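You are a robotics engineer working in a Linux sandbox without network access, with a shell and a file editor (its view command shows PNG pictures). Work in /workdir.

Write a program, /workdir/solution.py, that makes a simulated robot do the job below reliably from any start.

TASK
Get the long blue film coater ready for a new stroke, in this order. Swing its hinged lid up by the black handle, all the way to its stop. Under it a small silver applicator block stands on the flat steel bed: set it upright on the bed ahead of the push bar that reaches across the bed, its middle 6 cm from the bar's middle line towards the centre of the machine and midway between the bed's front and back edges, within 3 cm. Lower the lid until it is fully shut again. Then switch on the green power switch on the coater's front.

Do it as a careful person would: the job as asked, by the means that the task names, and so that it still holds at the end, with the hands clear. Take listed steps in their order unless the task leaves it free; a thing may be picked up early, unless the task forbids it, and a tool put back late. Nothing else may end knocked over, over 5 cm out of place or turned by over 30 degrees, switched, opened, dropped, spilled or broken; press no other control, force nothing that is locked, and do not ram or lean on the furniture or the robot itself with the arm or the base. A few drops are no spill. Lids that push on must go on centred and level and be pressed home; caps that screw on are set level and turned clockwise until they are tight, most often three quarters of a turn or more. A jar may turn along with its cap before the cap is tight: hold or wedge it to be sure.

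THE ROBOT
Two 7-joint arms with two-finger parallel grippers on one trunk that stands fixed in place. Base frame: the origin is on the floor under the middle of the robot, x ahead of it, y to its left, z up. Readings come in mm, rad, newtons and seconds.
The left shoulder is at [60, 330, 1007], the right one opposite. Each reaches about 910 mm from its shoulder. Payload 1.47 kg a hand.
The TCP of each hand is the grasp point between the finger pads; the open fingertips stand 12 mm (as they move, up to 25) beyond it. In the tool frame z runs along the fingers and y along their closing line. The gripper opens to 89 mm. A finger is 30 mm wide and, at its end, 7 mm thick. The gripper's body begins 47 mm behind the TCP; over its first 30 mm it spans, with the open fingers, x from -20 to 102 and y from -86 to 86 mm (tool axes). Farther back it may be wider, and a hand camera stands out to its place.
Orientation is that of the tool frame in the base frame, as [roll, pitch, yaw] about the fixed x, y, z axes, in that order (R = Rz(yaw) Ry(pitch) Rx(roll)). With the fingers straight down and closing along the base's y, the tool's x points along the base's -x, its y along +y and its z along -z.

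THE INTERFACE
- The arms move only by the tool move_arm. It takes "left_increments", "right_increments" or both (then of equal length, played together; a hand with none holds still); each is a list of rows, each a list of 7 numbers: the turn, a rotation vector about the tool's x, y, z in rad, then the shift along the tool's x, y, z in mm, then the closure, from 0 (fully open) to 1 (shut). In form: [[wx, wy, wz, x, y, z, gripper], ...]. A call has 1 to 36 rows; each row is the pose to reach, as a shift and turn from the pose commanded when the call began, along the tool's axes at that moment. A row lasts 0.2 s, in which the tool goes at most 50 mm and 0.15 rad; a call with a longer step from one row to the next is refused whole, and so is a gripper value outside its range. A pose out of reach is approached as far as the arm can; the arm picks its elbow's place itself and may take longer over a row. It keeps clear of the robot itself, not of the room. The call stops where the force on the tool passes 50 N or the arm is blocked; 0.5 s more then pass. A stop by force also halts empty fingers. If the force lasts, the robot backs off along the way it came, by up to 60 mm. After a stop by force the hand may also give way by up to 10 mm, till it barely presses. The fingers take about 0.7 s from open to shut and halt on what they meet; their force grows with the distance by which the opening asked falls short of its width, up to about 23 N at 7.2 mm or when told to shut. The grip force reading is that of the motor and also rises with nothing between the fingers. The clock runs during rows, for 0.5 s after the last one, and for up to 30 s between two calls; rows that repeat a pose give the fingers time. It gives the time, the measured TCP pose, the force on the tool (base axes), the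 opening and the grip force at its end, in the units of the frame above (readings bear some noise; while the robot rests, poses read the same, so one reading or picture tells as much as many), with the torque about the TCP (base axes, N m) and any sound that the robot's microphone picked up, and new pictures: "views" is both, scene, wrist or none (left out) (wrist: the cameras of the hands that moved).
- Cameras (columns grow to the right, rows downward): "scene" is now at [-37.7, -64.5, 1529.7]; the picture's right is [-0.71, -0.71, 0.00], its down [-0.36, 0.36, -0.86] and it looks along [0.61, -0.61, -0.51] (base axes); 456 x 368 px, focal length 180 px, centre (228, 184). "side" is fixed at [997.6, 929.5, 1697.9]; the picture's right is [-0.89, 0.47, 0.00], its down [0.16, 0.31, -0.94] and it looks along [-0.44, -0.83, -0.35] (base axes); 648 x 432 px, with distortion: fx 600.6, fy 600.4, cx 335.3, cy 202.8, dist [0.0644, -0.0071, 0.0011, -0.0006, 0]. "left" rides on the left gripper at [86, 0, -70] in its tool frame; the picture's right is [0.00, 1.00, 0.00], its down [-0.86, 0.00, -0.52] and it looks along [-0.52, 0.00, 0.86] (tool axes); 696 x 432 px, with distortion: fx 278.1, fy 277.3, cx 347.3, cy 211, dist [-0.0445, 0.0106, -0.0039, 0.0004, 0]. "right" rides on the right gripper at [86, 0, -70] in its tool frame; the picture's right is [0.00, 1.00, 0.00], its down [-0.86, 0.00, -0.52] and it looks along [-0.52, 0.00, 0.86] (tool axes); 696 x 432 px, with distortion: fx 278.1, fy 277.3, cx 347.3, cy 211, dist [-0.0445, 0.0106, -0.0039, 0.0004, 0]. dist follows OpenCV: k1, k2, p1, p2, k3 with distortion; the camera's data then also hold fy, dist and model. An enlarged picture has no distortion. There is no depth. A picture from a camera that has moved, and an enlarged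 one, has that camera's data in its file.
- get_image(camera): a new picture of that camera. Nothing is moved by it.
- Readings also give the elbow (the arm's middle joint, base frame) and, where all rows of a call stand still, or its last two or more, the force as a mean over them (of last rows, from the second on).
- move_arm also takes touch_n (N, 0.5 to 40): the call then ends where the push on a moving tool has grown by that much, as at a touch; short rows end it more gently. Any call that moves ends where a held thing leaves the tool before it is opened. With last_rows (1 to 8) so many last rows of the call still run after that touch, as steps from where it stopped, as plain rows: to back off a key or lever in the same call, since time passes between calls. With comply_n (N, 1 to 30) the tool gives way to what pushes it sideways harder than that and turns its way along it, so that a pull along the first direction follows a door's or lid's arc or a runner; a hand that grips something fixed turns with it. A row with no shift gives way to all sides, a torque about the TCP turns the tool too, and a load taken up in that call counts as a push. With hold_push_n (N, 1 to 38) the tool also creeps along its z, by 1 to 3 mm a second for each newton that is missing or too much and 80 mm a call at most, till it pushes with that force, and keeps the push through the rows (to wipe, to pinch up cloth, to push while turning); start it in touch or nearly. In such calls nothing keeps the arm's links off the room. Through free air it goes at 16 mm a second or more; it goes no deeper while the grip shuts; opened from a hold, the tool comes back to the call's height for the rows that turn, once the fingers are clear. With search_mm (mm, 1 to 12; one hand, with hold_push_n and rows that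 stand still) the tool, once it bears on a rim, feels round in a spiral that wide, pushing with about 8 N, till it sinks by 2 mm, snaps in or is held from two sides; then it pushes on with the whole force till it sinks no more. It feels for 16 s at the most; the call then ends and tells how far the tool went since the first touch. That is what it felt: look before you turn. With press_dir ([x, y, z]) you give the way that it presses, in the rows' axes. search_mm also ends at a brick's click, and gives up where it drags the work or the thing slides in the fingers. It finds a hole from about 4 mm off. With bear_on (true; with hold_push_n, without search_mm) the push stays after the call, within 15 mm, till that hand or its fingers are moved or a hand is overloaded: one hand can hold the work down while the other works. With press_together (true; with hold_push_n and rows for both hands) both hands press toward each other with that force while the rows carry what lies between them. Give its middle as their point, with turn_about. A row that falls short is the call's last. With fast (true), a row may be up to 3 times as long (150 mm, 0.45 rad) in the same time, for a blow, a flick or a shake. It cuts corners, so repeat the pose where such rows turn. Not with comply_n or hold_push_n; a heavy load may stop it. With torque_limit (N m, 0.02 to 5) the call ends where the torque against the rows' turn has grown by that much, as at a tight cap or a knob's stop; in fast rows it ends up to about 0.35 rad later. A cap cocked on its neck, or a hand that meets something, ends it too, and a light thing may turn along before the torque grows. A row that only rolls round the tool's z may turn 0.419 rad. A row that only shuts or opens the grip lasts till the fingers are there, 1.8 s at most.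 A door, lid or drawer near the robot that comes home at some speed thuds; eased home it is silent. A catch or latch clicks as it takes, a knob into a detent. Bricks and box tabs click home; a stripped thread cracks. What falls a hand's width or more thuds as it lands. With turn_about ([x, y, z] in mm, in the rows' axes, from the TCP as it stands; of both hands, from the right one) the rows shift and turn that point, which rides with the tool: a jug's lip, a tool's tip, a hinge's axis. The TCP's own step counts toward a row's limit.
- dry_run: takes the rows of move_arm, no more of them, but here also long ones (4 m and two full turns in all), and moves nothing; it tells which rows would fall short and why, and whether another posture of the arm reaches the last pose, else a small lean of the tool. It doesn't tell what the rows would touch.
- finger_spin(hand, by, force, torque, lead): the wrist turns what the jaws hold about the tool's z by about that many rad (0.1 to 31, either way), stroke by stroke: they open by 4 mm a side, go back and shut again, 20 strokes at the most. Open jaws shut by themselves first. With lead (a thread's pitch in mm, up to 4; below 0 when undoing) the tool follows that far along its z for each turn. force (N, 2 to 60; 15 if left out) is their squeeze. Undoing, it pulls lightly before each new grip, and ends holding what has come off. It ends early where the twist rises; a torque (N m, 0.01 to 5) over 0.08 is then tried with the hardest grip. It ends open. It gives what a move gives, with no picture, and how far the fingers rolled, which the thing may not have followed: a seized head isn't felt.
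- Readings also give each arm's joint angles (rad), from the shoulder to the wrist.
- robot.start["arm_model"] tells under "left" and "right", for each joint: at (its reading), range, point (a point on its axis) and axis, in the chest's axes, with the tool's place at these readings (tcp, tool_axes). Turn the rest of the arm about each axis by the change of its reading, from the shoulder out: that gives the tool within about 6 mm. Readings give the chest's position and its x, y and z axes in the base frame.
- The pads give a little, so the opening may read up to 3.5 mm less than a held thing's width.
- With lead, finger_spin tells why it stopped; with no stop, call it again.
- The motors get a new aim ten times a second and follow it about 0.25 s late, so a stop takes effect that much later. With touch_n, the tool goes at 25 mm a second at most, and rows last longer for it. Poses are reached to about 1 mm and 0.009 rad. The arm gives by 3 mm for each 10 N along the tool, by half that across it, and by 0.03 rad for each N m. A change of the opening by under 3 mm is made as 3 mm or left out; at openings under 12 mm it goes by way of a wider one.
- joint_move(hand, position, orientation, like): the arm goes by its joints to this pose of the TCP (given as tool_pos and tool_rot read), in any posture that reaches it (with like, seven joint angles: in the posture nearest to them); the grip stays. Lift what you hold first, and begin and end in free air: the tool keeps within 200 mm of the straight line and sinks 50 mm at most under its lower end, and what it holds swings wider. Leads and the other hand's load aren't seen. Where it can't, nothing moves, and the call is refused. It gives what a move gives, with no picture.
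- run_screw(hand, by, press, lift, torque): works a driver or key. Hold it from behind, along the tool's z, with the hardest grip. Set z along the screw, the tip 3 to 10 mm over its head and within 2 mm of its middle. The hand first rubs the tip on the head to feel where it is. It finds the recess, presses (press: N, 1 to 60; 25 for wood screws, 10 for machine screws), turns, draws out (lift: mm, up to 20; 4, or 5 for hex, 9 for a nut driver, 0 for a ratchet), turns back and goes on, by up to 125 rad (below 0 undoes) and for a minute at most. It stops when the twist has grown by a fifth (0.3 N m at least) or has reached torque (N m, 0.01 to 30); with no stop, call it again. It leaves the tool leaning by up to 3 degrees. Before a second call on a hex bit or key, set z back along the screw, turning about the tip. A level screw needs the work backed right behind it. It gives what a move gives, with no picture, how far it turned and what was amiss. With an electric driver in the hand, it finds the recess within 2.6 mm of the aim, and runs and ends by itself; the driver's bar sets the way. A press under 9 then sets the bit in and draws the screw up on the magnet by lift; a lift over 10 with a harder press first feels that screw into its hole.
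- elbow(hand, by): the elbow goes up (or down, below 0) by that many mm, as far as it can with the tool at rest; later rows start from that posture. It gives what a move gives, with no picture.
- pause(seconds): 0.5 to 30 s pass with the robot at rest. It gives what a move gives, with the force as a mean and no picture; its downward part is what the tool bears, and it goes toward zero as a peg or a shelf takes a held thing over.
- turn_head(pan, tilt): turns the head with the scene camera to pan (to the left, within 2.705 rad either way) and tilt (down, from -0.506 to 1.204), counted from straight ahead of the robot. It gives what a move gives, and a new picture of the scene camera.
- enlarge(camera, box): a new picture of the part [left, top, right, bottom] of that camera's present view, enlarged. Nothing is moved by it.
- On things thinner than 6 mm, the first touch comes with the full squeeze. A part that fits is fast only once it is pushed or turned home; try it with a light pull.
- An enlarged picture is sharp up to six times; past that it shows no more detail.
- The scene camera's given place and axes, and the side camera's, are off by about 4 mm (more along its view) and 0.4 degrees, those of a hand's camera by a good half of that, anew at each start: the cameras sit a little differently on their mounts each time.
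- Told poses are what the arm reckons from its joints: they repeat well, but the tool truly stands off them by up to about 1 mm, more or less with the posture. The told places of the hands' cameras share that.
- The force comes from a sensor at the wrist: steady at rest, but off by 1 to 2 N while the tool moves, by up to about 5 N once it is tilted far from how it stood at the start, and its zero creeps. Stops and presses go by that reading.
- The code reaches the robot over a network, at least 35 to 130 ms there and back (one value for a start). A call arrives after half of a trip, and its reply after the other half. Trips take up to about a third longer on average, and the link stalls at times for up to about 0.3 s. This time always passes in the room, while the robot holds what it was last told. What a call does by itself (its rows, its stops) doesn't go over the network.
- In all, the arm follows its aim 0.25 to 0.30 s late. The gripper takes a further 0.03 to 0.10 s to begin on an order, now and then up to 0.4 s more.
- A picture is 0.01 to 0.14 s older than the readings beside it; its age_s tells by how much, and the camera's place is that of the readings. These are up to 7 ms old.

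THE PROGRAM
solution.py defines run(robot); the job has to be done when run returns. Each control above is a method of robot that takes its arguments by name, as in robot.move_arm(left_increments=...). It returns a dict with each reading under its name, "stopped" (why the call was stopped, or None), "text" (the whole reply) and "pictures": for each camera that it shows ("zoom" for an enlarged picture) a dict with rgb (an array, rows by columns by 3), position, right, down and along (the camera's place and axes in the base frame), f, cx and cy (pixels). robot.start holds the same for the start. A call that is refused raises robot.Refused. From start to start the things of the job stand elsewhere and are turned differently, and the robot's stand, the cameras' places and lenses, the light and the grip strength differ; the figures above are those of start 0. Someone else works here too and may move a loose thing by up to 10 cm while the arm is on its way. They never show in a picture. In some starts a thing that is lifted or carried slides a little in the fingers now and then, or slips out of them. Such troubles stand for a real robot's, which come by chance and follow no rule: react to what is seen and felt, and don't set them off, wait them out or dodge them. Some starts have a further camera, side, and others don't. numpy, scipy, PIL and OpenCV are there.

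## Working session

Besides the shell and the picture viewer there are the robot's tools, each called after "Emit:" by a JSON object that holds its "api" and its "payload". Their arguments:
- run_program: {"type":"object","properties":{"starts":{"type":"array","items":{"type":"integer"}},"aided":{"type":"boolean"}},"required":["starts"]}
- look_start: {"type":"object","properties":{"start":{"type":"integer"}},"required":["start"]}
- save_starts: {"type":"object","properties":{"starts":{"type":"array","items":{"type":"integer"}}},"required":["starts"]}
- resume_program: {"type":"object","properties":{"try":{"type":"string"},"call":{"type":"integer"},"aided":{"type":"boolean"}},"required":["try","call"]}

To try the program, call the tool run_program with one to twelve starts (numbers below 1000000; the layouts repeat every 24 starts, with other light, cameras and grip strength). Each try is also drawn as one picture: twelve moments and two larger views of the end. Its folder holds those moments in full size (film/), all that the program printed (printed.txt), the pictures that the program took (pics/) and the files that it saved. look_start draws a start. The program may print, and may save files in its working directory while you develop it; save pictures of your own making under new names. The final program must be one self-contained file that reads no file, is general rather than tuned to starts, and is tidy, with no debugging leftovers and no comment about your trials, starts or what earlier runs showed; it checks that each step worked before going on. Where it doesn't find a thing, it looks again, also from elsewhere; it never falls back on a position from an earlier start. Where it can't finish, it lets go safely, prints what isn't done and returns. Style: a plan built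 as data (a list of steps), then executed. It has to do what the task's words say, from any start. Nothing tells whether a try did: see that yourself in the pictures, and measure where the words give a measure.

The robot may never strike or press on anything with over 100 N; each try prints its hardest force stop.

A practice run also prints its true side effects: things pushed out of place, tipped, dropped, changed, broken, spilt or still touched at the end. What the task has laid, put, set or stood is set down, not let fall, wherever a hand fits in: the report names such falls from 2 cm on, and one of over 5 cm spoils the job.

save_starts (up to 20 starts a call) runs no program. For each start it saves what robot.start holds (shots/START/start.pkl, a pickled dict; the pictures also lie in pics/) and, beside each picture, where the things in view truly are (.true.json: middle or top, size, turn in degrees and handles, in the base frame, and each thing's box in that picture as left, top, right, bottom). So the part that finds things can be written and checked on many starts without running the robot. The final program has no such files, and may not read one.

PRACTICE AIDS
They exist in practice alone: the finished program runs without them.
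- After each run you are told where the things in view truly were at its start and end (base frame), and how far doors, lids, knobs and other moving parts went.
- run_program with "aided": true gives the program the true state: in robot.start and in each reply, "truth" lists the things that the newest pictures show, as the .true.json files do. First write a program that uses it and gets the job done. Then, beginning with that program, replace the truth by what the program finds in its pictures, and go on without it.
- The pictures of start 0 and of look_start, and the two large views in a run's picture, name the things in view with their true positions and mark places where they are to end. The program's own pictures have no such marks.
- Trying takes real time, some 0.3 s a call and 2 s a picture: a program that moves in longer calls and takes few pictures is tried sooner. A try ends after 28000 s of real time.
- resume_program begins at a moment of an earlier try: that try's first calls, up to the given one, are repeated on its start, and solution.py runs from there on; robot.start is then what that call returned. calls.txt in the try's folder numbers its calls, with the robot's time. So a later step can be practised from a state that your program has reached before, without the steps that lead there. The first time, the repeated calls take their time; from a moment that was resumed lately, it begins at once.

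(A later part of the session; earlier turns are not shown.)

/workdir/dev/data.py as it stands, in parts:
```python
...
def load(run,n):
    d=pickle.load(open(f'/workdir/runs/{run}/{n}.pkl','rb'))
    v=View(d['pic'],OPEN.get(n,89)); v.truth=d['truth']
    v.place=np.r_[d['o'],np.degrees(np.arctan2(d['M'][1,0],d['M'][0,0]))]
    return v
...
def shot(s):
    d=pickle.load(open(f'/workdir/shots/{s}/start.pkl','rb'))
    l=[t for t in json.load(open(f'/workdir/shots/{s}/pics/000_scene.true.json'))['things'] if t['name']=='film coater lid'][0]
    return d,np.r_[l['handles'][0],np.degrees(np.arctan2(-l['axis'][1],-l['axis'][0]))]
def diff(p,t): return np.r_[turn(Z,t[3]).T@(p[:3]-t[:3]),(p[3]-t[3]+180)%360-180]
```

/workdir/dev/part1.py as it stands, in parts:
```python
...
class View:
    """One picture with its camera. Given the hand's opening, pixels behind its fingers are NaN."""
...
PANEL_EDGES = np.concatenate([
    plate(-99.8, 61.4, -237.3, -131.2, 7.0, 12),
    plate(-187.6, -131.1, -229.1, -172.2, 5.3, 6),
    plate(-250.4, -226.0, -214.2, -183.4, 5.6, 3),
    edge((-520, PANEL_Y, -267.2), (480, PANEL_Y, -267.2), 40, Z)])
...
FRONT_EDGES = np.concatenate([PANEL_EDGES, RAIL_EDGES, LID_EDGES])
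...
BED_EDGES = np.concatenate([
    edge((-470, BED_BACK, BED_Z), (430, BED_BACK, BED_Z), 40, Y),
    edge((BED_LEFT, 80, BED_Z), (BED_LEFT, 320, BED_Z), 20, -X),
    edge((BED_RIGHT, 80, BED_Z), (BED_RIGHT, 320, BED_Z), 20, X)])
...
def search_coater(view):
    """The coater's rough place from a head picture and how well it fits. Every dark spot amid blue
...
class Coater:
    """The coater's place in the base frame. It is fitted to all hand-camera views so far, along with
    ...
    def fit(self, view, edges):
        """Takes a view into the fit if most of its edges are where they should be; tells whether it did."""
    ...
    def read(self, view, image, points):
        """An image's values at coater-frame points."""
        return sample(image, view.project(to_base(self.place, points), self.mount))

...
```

```bash
cd /workdir && ls -la . dev && cat dev/part1.py
```

```text
.:
total 44
drwxr-xr-x  7 agent agent  4096 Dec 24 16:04 .
drwxr-xr-x 22 root  root   4096 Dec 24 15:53 ..
drwxr-xr-x  2 agent agent  4096 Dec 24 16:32 dev
drwxr-xr-x  2 agent agent  4096 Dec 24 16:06 pics
drwxr-xr-x 15 agent agent  4096 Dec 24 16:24 runs
drwxr-xr-x 26 agent agent  4096 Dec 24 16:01 shots
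-rw-r--r--  1 agent agent 10054 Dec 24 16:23 solution.py
drwxr-xr-x  3 agent agent  4096 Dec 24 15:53 start0
-rw-r--r--  1 agent agent  1104 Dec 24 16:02 survey.py

dev:
total 104
drwxr-xr-x 2 agent agent  4096 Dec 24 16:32 .
drwxr-xr-x 7 agent agent  4096 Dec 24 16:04 ..
-rw-r--r-- 1 agent agent  1483 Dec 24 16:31 cal.pkl
-rw-r--r-- 1 agent agent  2267 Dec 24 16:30 cal.py
-rw-r--r-- 1 agent agent   968 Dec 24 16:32 data.py
-rw-r--r-- 1 agent agent   462 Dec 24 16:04 e1.py
-rw-r--r-- 1 agent agent   963 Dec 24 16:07 e2.py
-rw-r--r-- 1 agent agent   921 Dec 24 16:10 e3.py
-rw-r--r-- 1 agent agent   568 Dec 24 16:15 e4.py
-rw-r--r-- 1 agent agent  1106 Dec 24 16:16 e5.py
-rw-r--r-- 1 agent agent  3333 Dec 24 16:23 e6.py
-rw-r--r-- 1 agent agent  2108 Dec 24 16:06 geo.py
-rw-r--r-- 1 agent agent  1590 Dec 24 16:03 kin.py
-rw-r--r-- 1 agent agent    88 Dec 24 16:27 lg.sh
-rw-r--r-- 1 agent agent  6721 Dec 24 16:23 lib.py
-rw-r--r-- 1 agent agent   415 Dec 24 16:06 mont.py
-rw-r--r-- 1 agent agent 13867 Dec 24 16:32 part1.py
-rw-r--r-- 1 agent agent  1296 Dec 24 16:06 t1.py
-rw-r--r-- 1 agent agent  1060 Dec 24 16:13 t2.py
-rw-r--r-- 1 agent agent   196 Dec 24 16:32 tc.py
-rw-r--r-- 1 agent agent  7759 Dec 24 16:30 vis.py
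"""Gets the film coater ready for a stroke: lid up, applicator to the push bar, lid down, power on.

Places are in the coater's own frame unless said otherwise: the origin is the middle of the shut
lid's handle, X runs to the right of someone facing the front, Y into the machine and Z up.
Lengths are in mm, angles in degrees, forces in N.
"""
import itertools

import cv2
import numpy as np
from scipy.optimize import least_squares
from scipy.spatial.transform import Rotation

X, Y, Z = np.eye(3)

# The coater's build.
MACHINE_CENTRE_X = -17.0
PANEL_Y = -30.0
DISPLAY = np.array([-19.0, -37.0, -184.0])
ROCKER_ON_END = np.array([-237.5, -40.0, -192.0])
HINGE = np.array([0.0, 364.0, -7.0])
LID_STOP = 75.0
HANDLE_RADIUS = 10.8
BED_Z, BED_LEFT, BED_RIGHT, BED_FRONT, BED_BACK = -62.0, -488.0, 455.0, 51.0, 330.0
BAR_TOP, BAR_WIDTH = -29.0, 16.0
BLOCK_WIDTH, BLOCK_LENGTH, BLOCK_TOP = 50.0, 100.0, -22.0

# The hand's build, in its tool frame.
FULL_OPENING = 88.7
FINGERTIP_EDGE = np.array([-15.0, 0.0, 25.0])
CAMERA_PLACE = np.array([86.0, 0.0, -70.0])
CAMERA_AXES = np.array([[0.0, 1.0, 0.0], [-0.857, 0.0, -0.516], [-0.516, 0.0, 0.857]]).T
MOUNT_SPREAD = np.array([2.5, 2.5, 5.0, 0.25, 0.25, 0.25])


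# ---------------------------------------------------------------- geometry

def turn(axis, degrees):
    return Rotation.from_rotvec(axis * np.radians(degrees)).as_matrix()


def to_base(place, points):
    """Coater-frame points in the base frame; place is the coater's (x, y, z, yaw) there."""
    return np.asarray(points, float) @ turn(Z, place[3]).T + place[:3]


def with_lid(points, angle):
    """Where points of the shut lid are once it is raised by angle."""
    return (np.asarray(points, float) - HINGE) @ turn(X, -angle).T + HINGE


def grid(*axes):
    return np.stack(np.meshgrid(*axes, indexing="ij"), axis=-1).reshape(-1, len(axes))


def spread(half, step):
    return np.arange(-half, half + step / 2, step)


# ---------------------------------------------------------------- pictures

def sample(image, pixels):
    """Image values at sub-pixel places (..., 2); NaN outside the picture."""
    flat = pixels.reshape(-1, 2).astype(np.float32)
    padded = np.resize(flat, (len(flat) // 1000 + 1, 1000, 2))
    values = cv2.remap(image, padded, None, cv2.INTER_LINEAR, borderValue=np.nan)
    return values.ravel()[:len(flat)].reshape(pixels.shape[:-1])


class View:
    """One picture with its camera. Given the hand's opening, pixels behind its fingers are NaN."""

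    def __init__(self, picture, opening=None):
        self.picture = picture
        self.position = np.asarray(picture["position"], float)
        self.axes = np.column_stack([picture["right"], picture["down"], picture["along"]])
        rgb = picture["rgb"].astype(np.float32)
        if opening is not None:
            rgb[self.finger_mask(opening)] = np.nan
        red, green, blue = rgb.transpose(2, 0, 1)
        self.grey = rgb.mean(axis=2)
        self.blue = np.maximum(blue - np.maximum(red, green), 0)
        self.is_blue = np.clip((self.blue / (blue + 15) - 0.15) / 0.2, 0, 1)
        self.is_green = np.clip((green - np.maximum(red, blue)) / (green + 15) / 0.2, 0, 1)

    def pixels(self, local):
        """Pixels of points given in the camera's own frame."""
        camera = self.picture
        k1, k2, p1, p2, _ = camera.get("dist", np.zeros(5))
        depth = np.maximum(local[..., 2], 1e-3)
        x, y = np.clip(local[..., 0] / depth, -2, 2), np.clip(local[..., 1] / depth, -2, 2)
        r = x * x + y * y
        gain = 1 + k1 * r + k2 * r * r
        column = (x * gain + 2 * p1 * x * y + p2 * (r + 2 * x * x)) * camera["f"] + camera["cx"]
        row = (y * gain + p1 * (r + 2 * y * y) + 2 * p2 * x * y) * camera.get("fy", camera["f"]) + camera["cy"]
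        return np.stack([column, row], axis=-1)

    def project(self, points, mount=(0, 0, 0, 0, 0, 0)):
        """Pixels of base-frame points; mount is the camera's shift and turn off its told place."""
        twist = Rotation.from_rotvec(np.radians(mount[3:])).as_matrix()
        return self.pixels(((points - self.position) @ self.axes - mount[:3]) @ twist)

    def finger_mask(self, opening):
        def box(xs, ys, zs):
            return list(itertools.product(xs, ys, zs))

        half, tip = opening / 2, 26 - 13 * (opening / FULL_OPENING) ** 2
        parts = [box((-16, 16), (half - 1, half + 8), (-25, tip)),
                 box((-16, 16), (half - 1, half + 13), (-30, tip - 14)),
                 box((-16, 18), (half, half + 20), (-22,)) + box((-16, 18), (0.6 * half, half + 50), (-55,))]
        mask = np.zeros(self.picture["rgb"].shape[:2], np.uint8)
        for part, side in itertools.product(parts, (1, -1)):
            local = (np.array(part) * (1, side, 1) - CAMERA_PLACE) @ CAMERA_AXES
            cv2.fillConvexPoly(mask, cv2.convexHull(self.pixels(local).astype(np.int32)), 1)
        mask[-26:] = 1
        return cv2.dilate(mask, np.ones((11, 11), np.uint8)) > 0


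# ---------------------------------------------------------------- the coater's outlines

def edge(start, end, count, blue, section=((0, 0, 0),)):
    """Samples of an outline that has blue paint on one side. Each holds eight points of the part's
    cross-section (the outermost in a picture makes the outline), its direction and its blue side."""
    start, end = np.array(start, float), np.array(end, float)
    points = np.linspace(start, end, count)[:, None] + np.resize(np.array(section, float), (8, 3))
    directions = np.array([(end - start) / np.linalg.norm(end - start), blue])
    return np.concatenate([points, np.broadcast_to(directions, (count, 2, 3))], axis=1)


def plate(left, right, low, high, proud, count):
    """The outline of a dark box that stands proud of the front panel."""
    section = [(0, 0, 0), (0, -proud, 0)]
    return np.concatenate([
        edge((left + 5, PANEL_Y, low), (right - 5, PANEL_Y, low), count, -Z, section),
        edge((left + 5, PANEL_Y, high), (right - 5, PANEL_Y, high), count, Z, section),
        edge((left, PANEL_Y, low + 5), (left, PANEL_Y, high - 5), count, -X, section),
        edge((right, PANEL_Y, low + 5), (right, PANEL_Y, high - 5), count, X, section)])


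HALF_RING = HANDLE_RADIUS * np.array([(0, np.cos(a), np.sin(a)) for a in np.linspace(0, np.pi, 8)])
PANEL_EDGES = np.concatenate([
    plate(-99.8, 61.4, -237.3, -131.2, 7.0, 12),
    plate(-187.6, -131.1, -229.1, -172.2, 5.3, 6),
    plate(-250.4, -226.0, -214.2, -183.4, 5.6, 3),
    edge((-520, PANEL_Y, -267.2), (480, PANEL_Y, -267.2), 40, Z)])
LID_EDGES = np.concatenate([
    edge((-460, 37.3, -52.6), (-100, 37.3, -52.6), 18, Z),
    edge((100, 37.3, -52.6), (400, 37.3, -52.6), 15, Z),
    edge((-45, 0, 0), (45, 0, 0), 10, Z, HALF_RING),
    edge((-45, 0, 0), (45, 0, 0), 10, -Z, -HALF_RING)])
RAIL_EDGES = edge((-460, 35.7, -101.9), (400, 35.7, -101.9), 40, -Y)
FRONT_EDGES = np.concatenate([PANEL_EDGES, RAIL_EDGES, LID_EDGES])
END_EDGES = np.concatenate([
    edge((-602, PANEL_Y, -250), (-602, PANEL_Y, -120), 8, X),
    edge((566, PANEL_Y, -250), (566, PANEL_Y, -120), 8, -X)])
BED_EDGES = np.concatenate([
    edge((-470, BED_BACK, BED_Z), (430, BED_BACK, BED_Z), 40, Y),
    edge((BED_LEFT, 80, BED_Z), (BED_LEFT, 320, BED_Z), 20, -X),
    edge((BED_RIGHT, 80, BED_Z), (BED_RIGHT, 320, BED_Z), 20, X)])


def contrast(view, edges, places, gap):
    """For each place of the coater: how much bluer the picture is on the blue side of its edges."""
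    middle, blue = edges[:, :8].mean(axis=1), edges[:, 9]
    points = np.stack([middle + gap * blue, middle - gap * blue])
    image = cv2.GaussianBlur(view.is_blue, (0, 0), 1.0)
    scores = []
    for chunk in np.array_split(places, len(places) // 1000 + 1):
        turns = Rotation.from_euler("z", chunk[:, 3:], degrees=True).as_matrix()
        moved = points[:, None] @ turns.transpose(0, 2, 1) + chunk[:, None, :3]
        on_blue, off_blue = sample(image, view.project(moved))
        scores.append(np.nan_to_num(on_blue - off_blue).mean(axis=1))
    return np.concatenate(scores)


def climb(view, edges, place, levels):
    """Betters a place by ever finer grids; a level is (mm a step, degrees a step, steps each way, gap)."""
    for step, swing, count, gap in levels:
        shifts = spread(count * step, step)
        places = place + grid(shifts, shifts, shifts, spread(count * swing, swing))
        scores = contrast(view, edges, places, gap)
        place = places[scores.argmax()]
    return place, scores.max()


def search_coater(view):
    """The coater's rough place from a head picture and how well it fits. Every dark spot amid blue
    is tried as its display, at a range of distances and turns."""
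    amid_blue = cv2.blur(view.is_blue, (45, 45)) > 0.3
    dark = (cv2.blur(view.is_blue, (5, 5)) < 0.3) & (cv2.blur(view.grey, (5, 5)) < 110)
    rows, columns = 4 * np.array(np.nonzero((amid_blue & dark)[::4, ::4]))
    if len(rows) == 0:
        return None, 0.0
    camera = view.picture
    rays = np.column_stack([columns - camera["cx"], rows - camera["cy"], np.full(len(rows), camera["f"])])
    rays = rays @ view.axes.T / np.linalg.norm(rays, axis=1, keepdims=True)
    spots = (view.position + rays[:, None] * np.geomspace(600, 1400, 18)[:, None]).reshape(-1, 3)
    spots = spots[(spots[:, 2] > 650) & (spots[:, 2] < 1150)]
    if len(spots) == 0:
        return None, 0.0
    facing = np.degrees(np.arctan2(spots[:, 1], spots[:, 0])) - 90
    yaws = (facing[:, None] + spread(48, 4)).reshape(-1, 1)
    origins = np.repeat(spots, len(yaws) // len(spots), axis=0) - Rotation.from_euler("z", yaws, degrees=True).apply(DISPLAY)
    places = np.column_stack([origins, yaws])
    edges = np.concatenate([FRONT_EDGES, END_EDGES])
    best = places[np.argsort(-contrast(view, edges[::3], places, 16))[:8]]
    levels = [(12, 1.5, 2, 14), (6, 0.8, 2, 10), (3, 0.4, 2, 8)]
    return max((climb(view, edges, place, levels) for place in best), key=lambda found: found[1])


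def outline(view, edges, place, mount):
    """Where the edges should show: pixels, and unit normals that point to the blue side."""
    middle = edges[:, :8].mean(axis=1, keepdims=True)
    points = np.concatenate([edges[:, :8], middle, middle + edges[:, 8:]], axis=1)
    pixels = view.project(to_base(place, points), mount)
    along, blue = pixels[:, 9] - pixels[:, 8], pixels[:, 10] - pixels[:, 8]
    normal = along[:, ::-1] * (1, -1) / (np.linalg.norm(along, axis=1, keepdims=True) + 1e-9)
    normal *= np.sign((normal * blue).sum(axis=1, keepdims=True))
    outermost = np.einsum("nki,ni->nk", pixels[:, :8], normal).argmax(axis=1)
    return pixels[np.arange(len(edges)), outermost], normal


def trace(view, edges, place, mount, reach):
    """The edges found within reach pixels, the pixels where they show, and how many are in sight."""
    pixels, normal = outline(view, edges, place, mount)
    steps = spread(reach + 2, 0.5)
    lines = pixels[:, None] + steps[:, None] * normal[:, None]
    along = (normal[:, ::-1] * (1, -1))[:, None]
    profile = np.mean([sample(view.blue, lines + k * along) for k in (-1.5, 0, 1.5)], axis=0)
    in_sight = np.isfinite(profile).all(axis=1)
    profile = np.nan_to_num(profile)
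    rise = profile[:, 6:] - profile[:, :-6]
    rows, peak = np.arange(len(edges)), rise[:, 1:-1].argmax(axis=1) + 1
    before, top, after = (rise[rows, peak + k] for k in (-1, 0, 1))
    found = in_sight & (top > 10) & (top > 0.4 * profile[rows, peak + 6]) & (top >= np.maximum(before, after))
    offset = steps[peak + 3] + 0.25 * (after - before) / np.maximum(2 * top - before - after, 1e-6)
    return edges[found], (pixels + offset[:, None] * normal)[found], in_sight.sum()


def misfit(view, edges, seen, place, mount):
    pixels, normal = outline(view, edges, place, mount)
    return ((seen - pixels) * normal).sum(axis=1)


class Coater:
    """The coater's place in the base frame. It is fitted to all hand-camera views so far, along with
    the way that camera really sits on its mount."""

    def __init__(self, place):
        self.place = np.array(place, float)
        self.mount = np.zeros(6)
        self.sightings = []

    def solve(self, sightings, guess):
        def residuals(x):
            errors = np.concatenate([misfit(*sighting, x[:4], x[4:]) for sighting in sightings])
            robust = 0.4 * np.sign(errors) * np.sqrt(np.log1p((errors / 0.7) ** 2))
            return np.concatenate([robust, x[4:] / MOUNT_SPREAD, (x[:4] - guess[:4]) / 100])

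        return least_squares(residuals, guess, x_scale=np.r_[3, 3, 3, 0.3, MOUNT_SPREAD], max_nfev=25).x

    def fit(self, view, edges):
        """Takes a view into the fit if most of its edges are where they should be; tells whether it did."""
        x = np.concatenate([self.place, self.mount])
        if not self.sightings:
            x[:4], _ = climb(view, edges, self.place, [(14, 2, 4, 14), (6, 0.8, 2, 9), (3, 0.4, 2, 6)])
        for reach in (9, 5, 2.5):
            found, seen, in_sight = trace(view, edges, x[:4], x[4:], reach)
            if len(found) < 20:
                return False
            x = self.solve(self.sightings + [(view, found, seen)], x)
        good = np.abs(misfit(view, found, seen, x[:4], x[4:])) < 1.5
        if good.sum() < max(20, 0.6 * in_sight):
            return False
        self.sightings.append((view, found[good], seen[good]))
        self.place, self.mount = x[:4], x[4:]
        return True

    def read(self, view, image, points):
        """An image's values at coater-frame points."""
        return sample(image, view.project(to_base(self.place, points), self.mount))

    def from_above(self, view, xs, ys, z):
        """Log brightness of the view as it falls on a level plane, indexed [x, y]."""
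        values = self.read(view, np.log(view.grey + 12), grid(xs, ys, [z]))
        return values.reshape(len(xs), len(ys))
```

```bash
cd /workdir && cat dev/lib.py && cat dev/e6.py && cat dev/data.py && cat dev/mont.py dev/lg.sh
```

```text
import numpy as np, pickle, cv2
from scipy.spatial.transform import Rotation as Rot
np.set_printoptions(precision=2,suppress=True,linewidth=150)
def unit(v):
    v=np.asarray(v,float); return v/np.linalg.norm(v)
def frame(z,x):
    z=unit(z); x=unit(np.asarray(x,float)-z*np.dot(x,z)); return np.column_stack([x,np.cross(z,x),z])
def rot(axis,deg): return Rot.from_rotvec(unit(axis)*np.radians(deg)).as_matrix()
class H:
    def __init__(s,robot,hand=None):
        s.r=robot; s.last=robot.start; s.log=[]
        t={x['name']:x for x in robot.start.get('truth',[])} if isinstance(robot.start.get('truth',[]),list) else None
        s.t=t; s.grip=0.0
    def setframe(s,h,yaw):
        s.o=np.array(h,float); a=np.array([np.cos(np.radians(yaw)),np.sin(np.radians(yaw)),0])
        s.M=np.column_stack([-a,[a[1],-a[0],0],[0,0,1]]); s.hand='right' if s.o[1]<0 else 'left'
        s.sync()
    def sync(s):
        s.p,s.R=s.meas()
    def meas(s):
        return s.M.T@(np.array(s.last[s.hand+'_tool_pos'])-s.o), s.M.T@Rot.from_euler('xyz',s.last[s.hand+'_tool_rot']).as_matrix()
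    def rows(s,poses,grip):
        return [[*Rot.from_matrix(s.R.T@R).as_rotvec(),*(s.R.T@(p-s.p)),grip] for p,R in poses]
    def line(s,p,R,step=40,turn=0.12,a=None):
        p0,R0=a if a else (s.p,s.R)
        p=np.array(p,float); rv=Rot.from_matrix(R0.T@R).as_rotvec()
        n=int(max(1,np.ceil(np.linalg.norm(p-p0)/step),np.ceil(np.linalg.norm(rv)/turn)))
        return [(p0+(p-p0)*k/n,R0@Rot.from_rotvec(rv*k/n).as_matrix()) for k in range(1,n+1)]
    def play(s,poses,grip=None,say=True,**kw):
        if grip is not None: s.grip=grip
        kw.setdefault('views','none')
        for i in range(0,len(poses),36):
            part=poses[i:i+36]
            s.last=s.r.move_arm(**{s.hand+'_increments':[[float(v) for v in r] for r in s.rows(part,s.grip)]},**kw)
            s.p,s.R=part[-1]
            if s.last['stopped']:
                if say: s.say()
                s.sync(); return s.last
        if say: s.say()
        return s.last
    def go(s,p,R=None,grip=None,step=40,**kw):
        R=s.R if R is None else R
        s.sync()
        return s.play(s.line(p,R,step),grip,**kw)
    def say(s,tag=''):
        p,R=s.meas(); l=s.last; h=s.hand
        print(tag,'t',l['time_s'],'p',p,'err',p-s.p,'%.3f'%np.linalg.norm(Rot.from_matrix(R.T@s.R).as_rotvec()),'F',s.M.T@l[h+'_ft_force'],'T',s.M.T@l[h+'_ft_torque'],'w',l[h+'_width'],'g',l[h+'_grip_force'],'q',np.array(l[h+'_joint angles']),'elb',(s.M.T@(np.array(l[h+'_elbow'])-s.o)).round(),l['stopped'] or '')
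    def pic(s,cam=None,name=None,box=None):
        cam=cam or s.hand
        r=s.r.get_image(camera=cam) if box is None else s.r.enlarge(camera=cam,box=box)
        p=list(r['pictures'].values())[0]
        if name: pickle.dump(dict(pic=p,o=s.o,M=s.M,truth=r.get('truth')),open(name+'.pkl','wb'))
        return r
    def joint(s,p,R,like=None):
        kw={} if like is None else {'like':[float(v) for v in like]}
        s.last=s.r.joint_move(hand=s.hand,position=[float(v) for v in s.o+s.M@np.array(p,float)],orientation=[float(v) for v in Rot.from_matrix(s.M@R).as_euler('xyz')],**kw)
        s.p,s.R=np.array(p,float),R; s.say('joint')
def setup(robot):
    h=H(robot); tr=robot.start['truth']
    if isinstance(tr,dict): tr=tr['things']
    l=[x for x in tr if x['name']=='film coater lid'][0]
    h.setframe(l['handles'][0],np.degrees(np.arctan2(l['axis'][1],l['axis'][0])))
    return h
def down(pitch,yaw=0,roll=0):
    """tool z pitched down from +Y, yawed to the left; roll 0: camera below/behind"""
    return rot([0,0,1],yaw)@rot([1,0,0],-pitch)@frame([0,1,0],[0,0,-1])@rot([0,0,1],roll)
PIV=np.array([0,364.,-7])
def hp(th): return PIV+rot([1,0,0],-th)@(-PIV)
def lidR(h,pitch,yaw=0): return rot([1,0,0],-pitch)@rot([0,0,1],yaw)@frame([0,1,0],[-1 if h.hand=='right' else 1,0,0])
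def over(pitch,yaw=0): return down(pitch,yaw,180)
def now(r,n): return [t.get('now') for t in r['truth'] if t['name']==n]
class Kin:
    def __init__(s,robot,hand):
        m=robot.start['arm_model'][hand]; chest=np.array(robot.start['chest position'])
        s.at=np.array(m['at']); s.ax=np.array(m['axis']); s.ax/=np.linalg.norm(s.ax,axis=1)[:,None]
        s.pt=np.array(m['point'])+chest; s.rng=np.array(m['range']); s.tcp=np.array(m['tcp'])+chest
        s.R=np.array(m['tool_axes']).T
    def fk(s,q):
        R=np.eye(3); t=np.zeros(3); P=[]; A=[]
        for i in range(7):
            P.append(R@s.pt[i]+t); A.append(R@s.ax[i])
            Ri=Rot.from_rotvec(s.ax[i]*(q[i]-s.at[i])).as_matrix()
            t=t+R@(s.pt[i]-Ri@s.pt[i]); R=R@Ri
        return R@s.tcp+t,R@s.R,np.array(P),np.array(A)
    def ik(s,p,R,q0,it=100):
        q=np.array(q0,float)
        for _ in range(it):
            t,Q,P,A=s.fk(q)
            e=np.r_[(p-t)/300,Rot.from_matrix(R@Q.T).as_rotvec()]
            if np.linalg.norm(e)<1e-3: return q,True
            J=np.vstack([np.cross(A,t-P).T/300,A.T])
            dq=J.T@np.linalg.solve(J@J.T+1e-3*np.eye(6),e)
            q=np.clip(q+dq*min(1,0.3/np.abs(dq).max()),s.rng[:,0],s.rng[:,1])
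        return q,False
def ready(h,robot):
    k=Kin(robot,h.hand); sg=k.ax[0,2]
    p,R=np.array([0,-150,137.]),down(80)
    P=h.o+h.M@p; d=P-k.pt[0]
    q,ok=k.ik(P,h.M@R,[sg*np.arctan2(d[1],d[0]),-0.5,0,1.8,0,1.8,-1.5])
    print('like',q,ok)
    q0=np.array(h.last[h.hand+'_joint angles'])
    h.go(h.p+[0,0,60],h.R)
    h.joint(p+[0,0,60],R,q)
    h.go(p,R)
def swR(az,el=35):
    """az: where the wrist lies in the panel's plane, 0 above, 90 to the right"""
    a,e=np.radians([az,el]); z=-np.array([np.sin(a)*np.cos(e),-np.sin(e),np.cos(a)*np.cos(e)])
    return frame(z,[0,-1,0])

def upright(h,robot,p,R):
    k=Kin(robot,h.hand); sg=k.ax[0,2]
    P=h.o+h.M@np.array(p,float); Q=h.M@R; d=P-247*Q[:,2]-k.pt[0]
    best=None
    for q7 in (-2,0,2):
        q=np.array([sg*np.arctan2(d[1],d[0]),-0.4,0,2.0,0,1.2,q7]); k.rng[2]=0; k.rng[5,0]=0.05
        for _ in range(100):
            t,S,Pt,A=k.fk(q); e=np.r_[(P-t)/300,Rot.from_matrix(Q@S.T).as_rotvec()]
            if np.linalg.norm(e)<1e-3: break
            J=np.vstack([np.cross(A,t-Pt).T/300,A.T]); J[:,2]=0
            dq=J.T@np.linalg.solve(J@J.T+1e-3*np.eye(6),e)
            q=np.clip(q+dq*min(1,0.3/np.abs(dq).max()),k.rng[:,0],k.rng[:,1])
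        else: continue
        if best is None or np.abs(q).sum()<np.abs(best).sum(): best=q
    return best
def settle(h,robot):
    q=upright(h,robot,h.p,h.R); q0=np.array(h.last[h.hand+'_joint angles'])
    k=Kin(robot,h.hand)
    dev=max(np.linalg.norm(k.fk(q0+(q-q0)*t)[0]-k.fk(q0)[0]) for t in np.linspace(0,1,9))
    print('settle',q0,'->',q,'dev',round(dev))
    if np.abs(q-q0).max()>0.3 and dev<50: h.joint(h.p,h.R,q)
def thing(r,n): return [t for t in r['truth'] if t['name']==n]
def arc(a,b,R,step=2.5): return [(hp(t),R) for t in np.linspace(a,b,max(2,int(np.ceil(abs(b-a)/step))+1))[1:]]
def run(robot):
    h=setup(robot); out=open('log.txt','w')
    import builtins
    global print
    print=lambda *a:builtins.print(*a,file=out,flush=True)
    ready(h,robot); h.pic(name='v0')
    h.go([0,-130,60],down(60)); h.pic(name='v1')
    R=lidR(h,22); up=rot([1,0,0],-22)[:,2]
    h.go([0,-100,60],lidR(h,35),grip=0.4); settle(h,robot)
    h.go(-50*R[:,2],R); h.pic(name='g0')
    h.go([0,0,0],R,step=15,touch_n=10)
    h.play([(h.p,h.R)],grip=1.0)
    h.play(arc(0,6,R,1)+arc(6,72,R))
    h.play(arc(72,78,R,0.25),touch_n=12)
    h.go(h.p+4*up,grip=0.58)
    h.go(h.p-70*h.R[:,2]); h.pic(name='g1')
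    h.go([0,110,300],lidR(h,30))
    h.go([-100,70,170],over(35),grip=0); settle(h,robot); r=h.pic(name='i0')
    b=thing(r,'film applicator')[0]; c=h.M.T@(np.array(b['centre'])-h.o)
    yaw=(b['yaw']-np.degrees(np.arctan2(h.M[1,0],h.M[0,0]))+90)%180-90
    bar=h.M.T@(np.array(thing(r,'film coater push bar')[0]['centre'])-h.o)
    goal=h.M.T@(np.array(thing(r,'film coater starting mark')[0]['top'])-h.o)
    builtins.print('block',c.round(),yaw,b['size'],'bar',bar.round(),'goal',goal.round())
    h.go([-200,120,100],over(45)); h.pic(name='i1')
    if abs(yaw)>40: return
    G=over(58,yaw); g=c+[0,0,15]
    h.go(g-70*G[:,2],G,grip=0.18); r=h.pic(name='i2')
    b=thing(r,'film applicator')[0]; c2=h.M.T@(np.array(b['centre'])-h.o)
    if np.linalg.norm(c2-c)>3:
        yaw=(b['yaw']-np.degrees(np.arctan2(h.M[1,0],h.M[0,0]))+90)%180-90
        builtins.print('moved',c2,yaw); G=over(58,yaw); g=c2+[0,0,15]; h.go(g-70*G[:,2],G); h.pic(name='i2b')
    h.go(g,G,step=5,touch_n=6); h.pic(name='i3')
    h.play([(h.p,G)],grip=1.0); h.play([(h.p,G)]*3)
    h.play(h.line(g+[0,0,12],G,step=4)+[(g+[0,0,12],G)]*3); h.pic(name='i4')
    G=over(58); t=np.array([bar[0]+60,190,g[2]])
    h.go(t+[0,0,12],G,step=20); h.pic(name='i5')
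    h.go(t+[0,0,-6],G,step=1.5,touch_n=5)
    h.play([(h.p,G)]*3,grip=0.28)
    h.go(t-70*G[:,2],G,step=10,touch_n=8); r=h.pic(name='i6')
    builtins.print('placed',h.M.T@(np.array(thing(r,'film applicator')[0]['centre'])-h.o))
    h.go([-200,120,100],over(45),grip=0); h.pic(name='i7')
    h.go([-100,70,170],over(35)); h.go([0,110,300],lidR(h,30),grip=0.58); settle(h,robot)
    h.go(hp(75)+4*up-70*R[:,2],R); h.go(hp(75)+4*up,step=10,touch_n=10); h.go(hp(75),grip=1.0); h.play([(h.p,R)]*2)
    h.play(arc(75,70,R,1)+arc(70,6,R)); h.play(arc(6,0,R,0.5)+[(hp(0),R)]*3); print(h.last['text'][-200:])
    h.play(arc(0,-2,R,0.2),touch_n=6)
    h.play([(h.p,R)]*2,grip=0.4); h.go(-50*R[:,2],R)
    h.go([0,-100,60],lidR(h,35),grip=0); h.go([0,-130,60],down(60)); settle(h,robot); h.pic(name='v2')
    sh=h.M.T@(Kin(robot,h.hand).pt[0]-h.o)
    az=0 if h.hand=='right' else (55 if sh[0]<-237 else -55)
    R=swR(az,32); t=np.array([-237.3,-40,-191.5]); tip=R@[-15,0,25]
    h.go(t-tip+[0,-60,200],R); h.go(t-tip+[0,-50,40],R); h.pic(name='w0')
    h.go(t-tip+[0,-12,0],R,grip=1.0); h.play([(h.p,R)])
    h.go(t-tip+[0,12,0],step=1,touch_n=7); print(h.last['text'][-200:])
    h.go(t-tip+[0,-20,0]); h.go(t-tip+[0,-50,40],R,grip=0); h.pic(name='w1')
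    h.go(t-tip+[0,-60,200],R); h.go([0,-130,60],down(60)); h.pic(name='v3')
import pickle, numpy as np, glob, json, time, cv2
import os
for f in ('part1.py','part2.py'):
    if os.path.exists('/workdir/dev/'+f): exec(open('/workdir/dev/'+f).read())
np.set_printoptions(precision=1,suppress=True,linewidth=170)
OPEN=dict(g0=53,g1=37,i2=74,i2b=74,i3=74,i6=64)
def load(run,n):
    d=pickle.load(open(f'/workdir/runs/{run}/{n}.pkl','rb'))
    v=View(d['pic'],OPEN.get(n,89)); v.truth=d['truth']
    v.place=np.r_[d['o'],np.degrees(np.arctan2(d['M'][1,0],d['M'][0,0]))]
    return v
def save(n,img): cv2.imwrite('/workdir/pics/'+n+'.png',np.ascontiguousarray(img[...,::-1]))
def shot(s):
    d=pickle.load(open(f'/workdir/shots/{s}/start.pkl','rb'))
    l=[t for t in json.load(open(f'/workdir/shots/{s}/pics/000_scene.true.json'))['things'] if t['name']=='film coater lid'][0]
    return d,np.r_[l['handles'][0],np.degrees(np.arctan2(-l['axis'][1],-l['axis'][0]))]
def diff(p,t): return np.r_[turn(Z,t[3]).T@(p[:3]-t[:3]),(p[3]-t[3]+180)%360-180]
import sys
from PIL import Image
out=sys.argv[1]; cols=int(sys.argv[2]); sc=float(sys.argv[3]); ims=[Image.open(f).convert('RGB') for f in sys.argv[4:]]
w=int(max(i.width for i in ims)*sc); h=int(max(i.height for i in ims)*sc)
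W=Image.new('RGB',(w*cols,h*((len(ims)+cols-1)//cols)))
for k,i in enumerate(ims): W.paste(i.resize((int(i.width*sc),int(i.height*sc)),Image.LANCZOS),((k%cols)*w,(k//cols)*h))
W.save(out)
sed -E 's/T \[[^]]*\] //; s/ +/ /g; s/the commanded pose now.*//; s/elb \[[^]]*\]//' $1
```

```bash
cd /workdir && cat > dev/tf.py <<'EOF'
exec(open('/workdir/dev/data.py').read())
for run,s in [('010_start0',0),('010_start4',4),('010_start10',10),('010_start1',1),('009_start9',9)]:
    d,true=shot(s)
    v=load(run,'v0')
    pl,sc=search_coater(View(d['pictures']['scene']))
    c=Coater(pl)
    print(run,'coarse',diff(pl,v.place),round(sc,2))
    for n,e in [('v0',FRONT_EDGES),('v1',FRONT_EDGES),('g0',FRONT_EDGES),('i0',BED_EDGES),('i1',BED_EDGES),('v2',FRONT_EDGES),('w0',PANEL_EDGES)]:
        v=load(run,n); t=time.time(); ok=c.fit(v,e)
        print('  ',n,ok,diff(c.place,v.place),c.mount.round(2),len(c.sightings[-1][1]) if c.sightings else 0,round(time.time()-t,2))
EOF
python dev/tf.py; ls runs runs/010_start0; cat runs/010_start0/printed.txt | head -50
```

```text
010_start0 coarse [-5.3 -4.4  9.7 -0.5] 0.67
   v0 True [ 1.8 -0.6 -0.8 -0.2] [ 0.   0.  -0.   0.1 -0.1 -0.1] 208 0.3
   v1 True [ 1.9 -0.5 -0.7 -0.2] [-0.   0.2 -0.1  0.1 -0.1 -0. ] 202 0.11
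   g0 True [-0.3  0.1 -0.  -0.1] [ 1.7  1.2  0.1  0.1 -0.  -0.1] 65 0.17
   i0 True [-0.6 -0.1  0.2 -0. ] [ 1.7  1.4 -0.1  0.1  0.  -0.1] 56 0.14
   i1 True [-0.6 -0.2  0.3 -0. ] [ 1.7  1.4 -0.2  0.1  0.  -0.1] 48 0.15
   v2 True [-0.7 -0.5  0.8 -0.1] [ 2.1  1.3 -0.8  0.1  0.  -0.1] 201 0.26
   w0 True [-0.6 -0.4  0.7 -0. ] [ 2.   1.4 -0.6  0.1  0.  -0.1] 75 0.27
010_start4 coarse [  0.1 -15.3  11.7  -0.5] 0.58
   v0 True [-0.8 -0.9  1.1  0.2] [ 0.   0.  -0.  -0.1  0.   0. ] 209 0.24
   v1 True [-0.1 -0.5  1.1  0.1] [-0.   0.1  0.4 -0.1 -0.   0.1] 201 0.11
   g0 True [2.1 0.7 1.6 0. ] [-2.4  0.8  0.8 -0.2 -0.   0.2] 72 0.17
   i0 True [1.9 1.1 1.6 0.2] [-2.8  0.9  1.2 -0.2  0.1  0.1] 55 0.15
   i1 True [1.5 1.1 1.2 0.2] [-2.5  0.2  1.1 -0.3  0.1  0.1] 46 0.18
   v2 True [1.5 1.2 1.  0.2] [-2.3  0.2  1.3 -0.3  0.1  0.1] 201 0.25
   w0 True [1.2 1.5 0.6 0.2] [-2.1 -0.2  1.5 -0.3  0.1  0.1] 91 0.3
010_start10 coarse [ -5.6 -10.2   2.7   0. ] 0.66
   v0 True [ 0.3 -1.2 -1.   0.1] [ 0.   0.  -0.  -0.1 -0.1 -0.1] 209 0.23
   v1 True [ 1.5 -1.8  1.9 -0. ] [ 0.   1.2 -3.2 -0.1 -0.3  0. ] 202 0.11
   g0 True [-2.1 -1.5  1.6  0. ] [ 3.4  0.8 -3.  -0.1 -0.3 -0. ] 78 0.2
   i0 True [-1.9 -1.3  1.5 -0. ] [ 3.6  0.8 -2.8 -0.1 -0.3  0. ] 58 0.18
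   i1 True [-1.6 -1.3  1.1  0. ] [ 3.1  0.2 -3.  -0.2 -0.3 -0. ] 48 0.21
   v2 True [-1.3 -1.   0.7  0. ] [ 2.8  0.4 -2.5 -0.2 -0.3 -0. ] 202 0.35
   w0 True [-1.2 -0.8  0.4  0.1] [ 2.5  0.6 -2.1 -0.1 -0.2 -0.1] 75 0.32
010_start1 coarse [ -9.  -10.2  10.1  -0.2] 0.63
   v0 True [ 2.6 -0.5 -1.9 -0. ] [-0.   0.  -0.   0.  -0.1 -0.1] 208 0.23
   v1 True [ 2.6 -1.8 -1.1  0.1] [-0.  -0.  -1.2  0.1 -0.1 -0.2] 203 0.13
   g0 True [ 0.8 -0.9 -0.1  0.1] [ 1.4  1.6 -0.9  0.1 -0.  -0.2] 68 0.15
   i0 True [ 0.6 -0.7  0.   0. ] [ 1.6  1.5 -0.7  0.1 -0.  -0.1] 58 0.18
   i1 True [ 0.5 -0.7  0.3 -0. ] [ 1.9  1.9 -0.7  0.1 -0.1 -0.1] 48 0.17
   v2 True [ 0.6 -0.7  0.3  0. ] [ 1.9  2.1 -0.6  0.2 -0.1 -0.1] 201 0.22
   w0 True [ 0.7 -0.9  0.6  0. ] [ 2.2  2.2 -0.7  0.2 -0.1 -0.1] 77 0.25
009_start9 coarse [-2.6 -1.4 -2.5  0.1] 0.61
   v0 True [-1.   4.2 -7.7  0.1] [ 0.   0.  -0.  -0.1 -0.  -0. ] 210 0.22
   v1 True [-1.1  1.1 -1.7  0.1] [ 0.   0.8 -7.4 -0.2 -0.   0. ] 205 0.13
   g0 True [-0.4  1.1 -1.2  0. ] [-0.5  1.5 -7.3 -0.2 -0.1  0. ] 90 0.22
   i0 True [-0.7  0.3 -1.5 -0.1] [ 0.3  0.9 -8.2 -0.2 -0.2  0.1] 58 0.22
   i1 True [-0.5  0.  -1.2 -0. ] [ 0.2  1.  -8.7 -0.2 -0.2  0.1] 48 0.18
   v2 True [-0.6  0.2 -1.5 -0.1] [ 0.4  0.8 -8.5 -0.2 -0.2  0.1] 203 0.23
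   w0 True [-0.4  0.  -1.2 -0.1] [ 0.1  0.9 -8.7 -0.2 -0.1  0.1] 32 0.28
runs:
003_start4
004_start0
005_start0
006_start0
007_start4
007_start9
008_start0
009_start0
009_start9
010_start0
010_start1
010_start10
010_start4

runs/010_start0:
calls.txt
film
film.png
g0.pkl
g1.pkl
i0.pkl
i1.pkl
i2.pkl
i3.pkl
i4.pkl
i5.pkl
i6.pkl
i7.pkl
log.txt
pics
printed.txt
solution.py
v0.pkl
v1.pkl
v2.pkl
v3.pkl
w0.pkl
w1.pkl
block [-124.  210.  -42.] 0.0 [50.0, 100.0, 40.0] bar [-363.  216.  -37.] goal [-298.  192.  -54.]
placed [-303.35  193.04  -42.  ]
```

```bash
cd /workdir && python dev/mont.py pics/m.png 3 0.75 $(ls runs/010_start1/pics/*right.png | head -15) && ls runs/010_start1/pics
```

```text
000_left.json
000_left.png
000_right.json
000_right.png
000_scene.json
000_scene.png
000_side.json
000_side.png
004_right.json
004_right.png
007_right.json
007_right.png
012_right.json
012_right.png
022_right.json
022_right.png
027_right.json
027_right.png
029_right.json
029_right.png
031_right.json
031_right.png
034_right.json
034_right.png
036_right.json
036_right.png
041_right.json
041_right.png
043_right.json
043_right.png
048_right.json
048_right.png
051_right.json
051_right.png
071_right.json
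071_right.png
075_right.json
075_right.png
082_right.json
082_right.png
086_right.json
086_right.png
```

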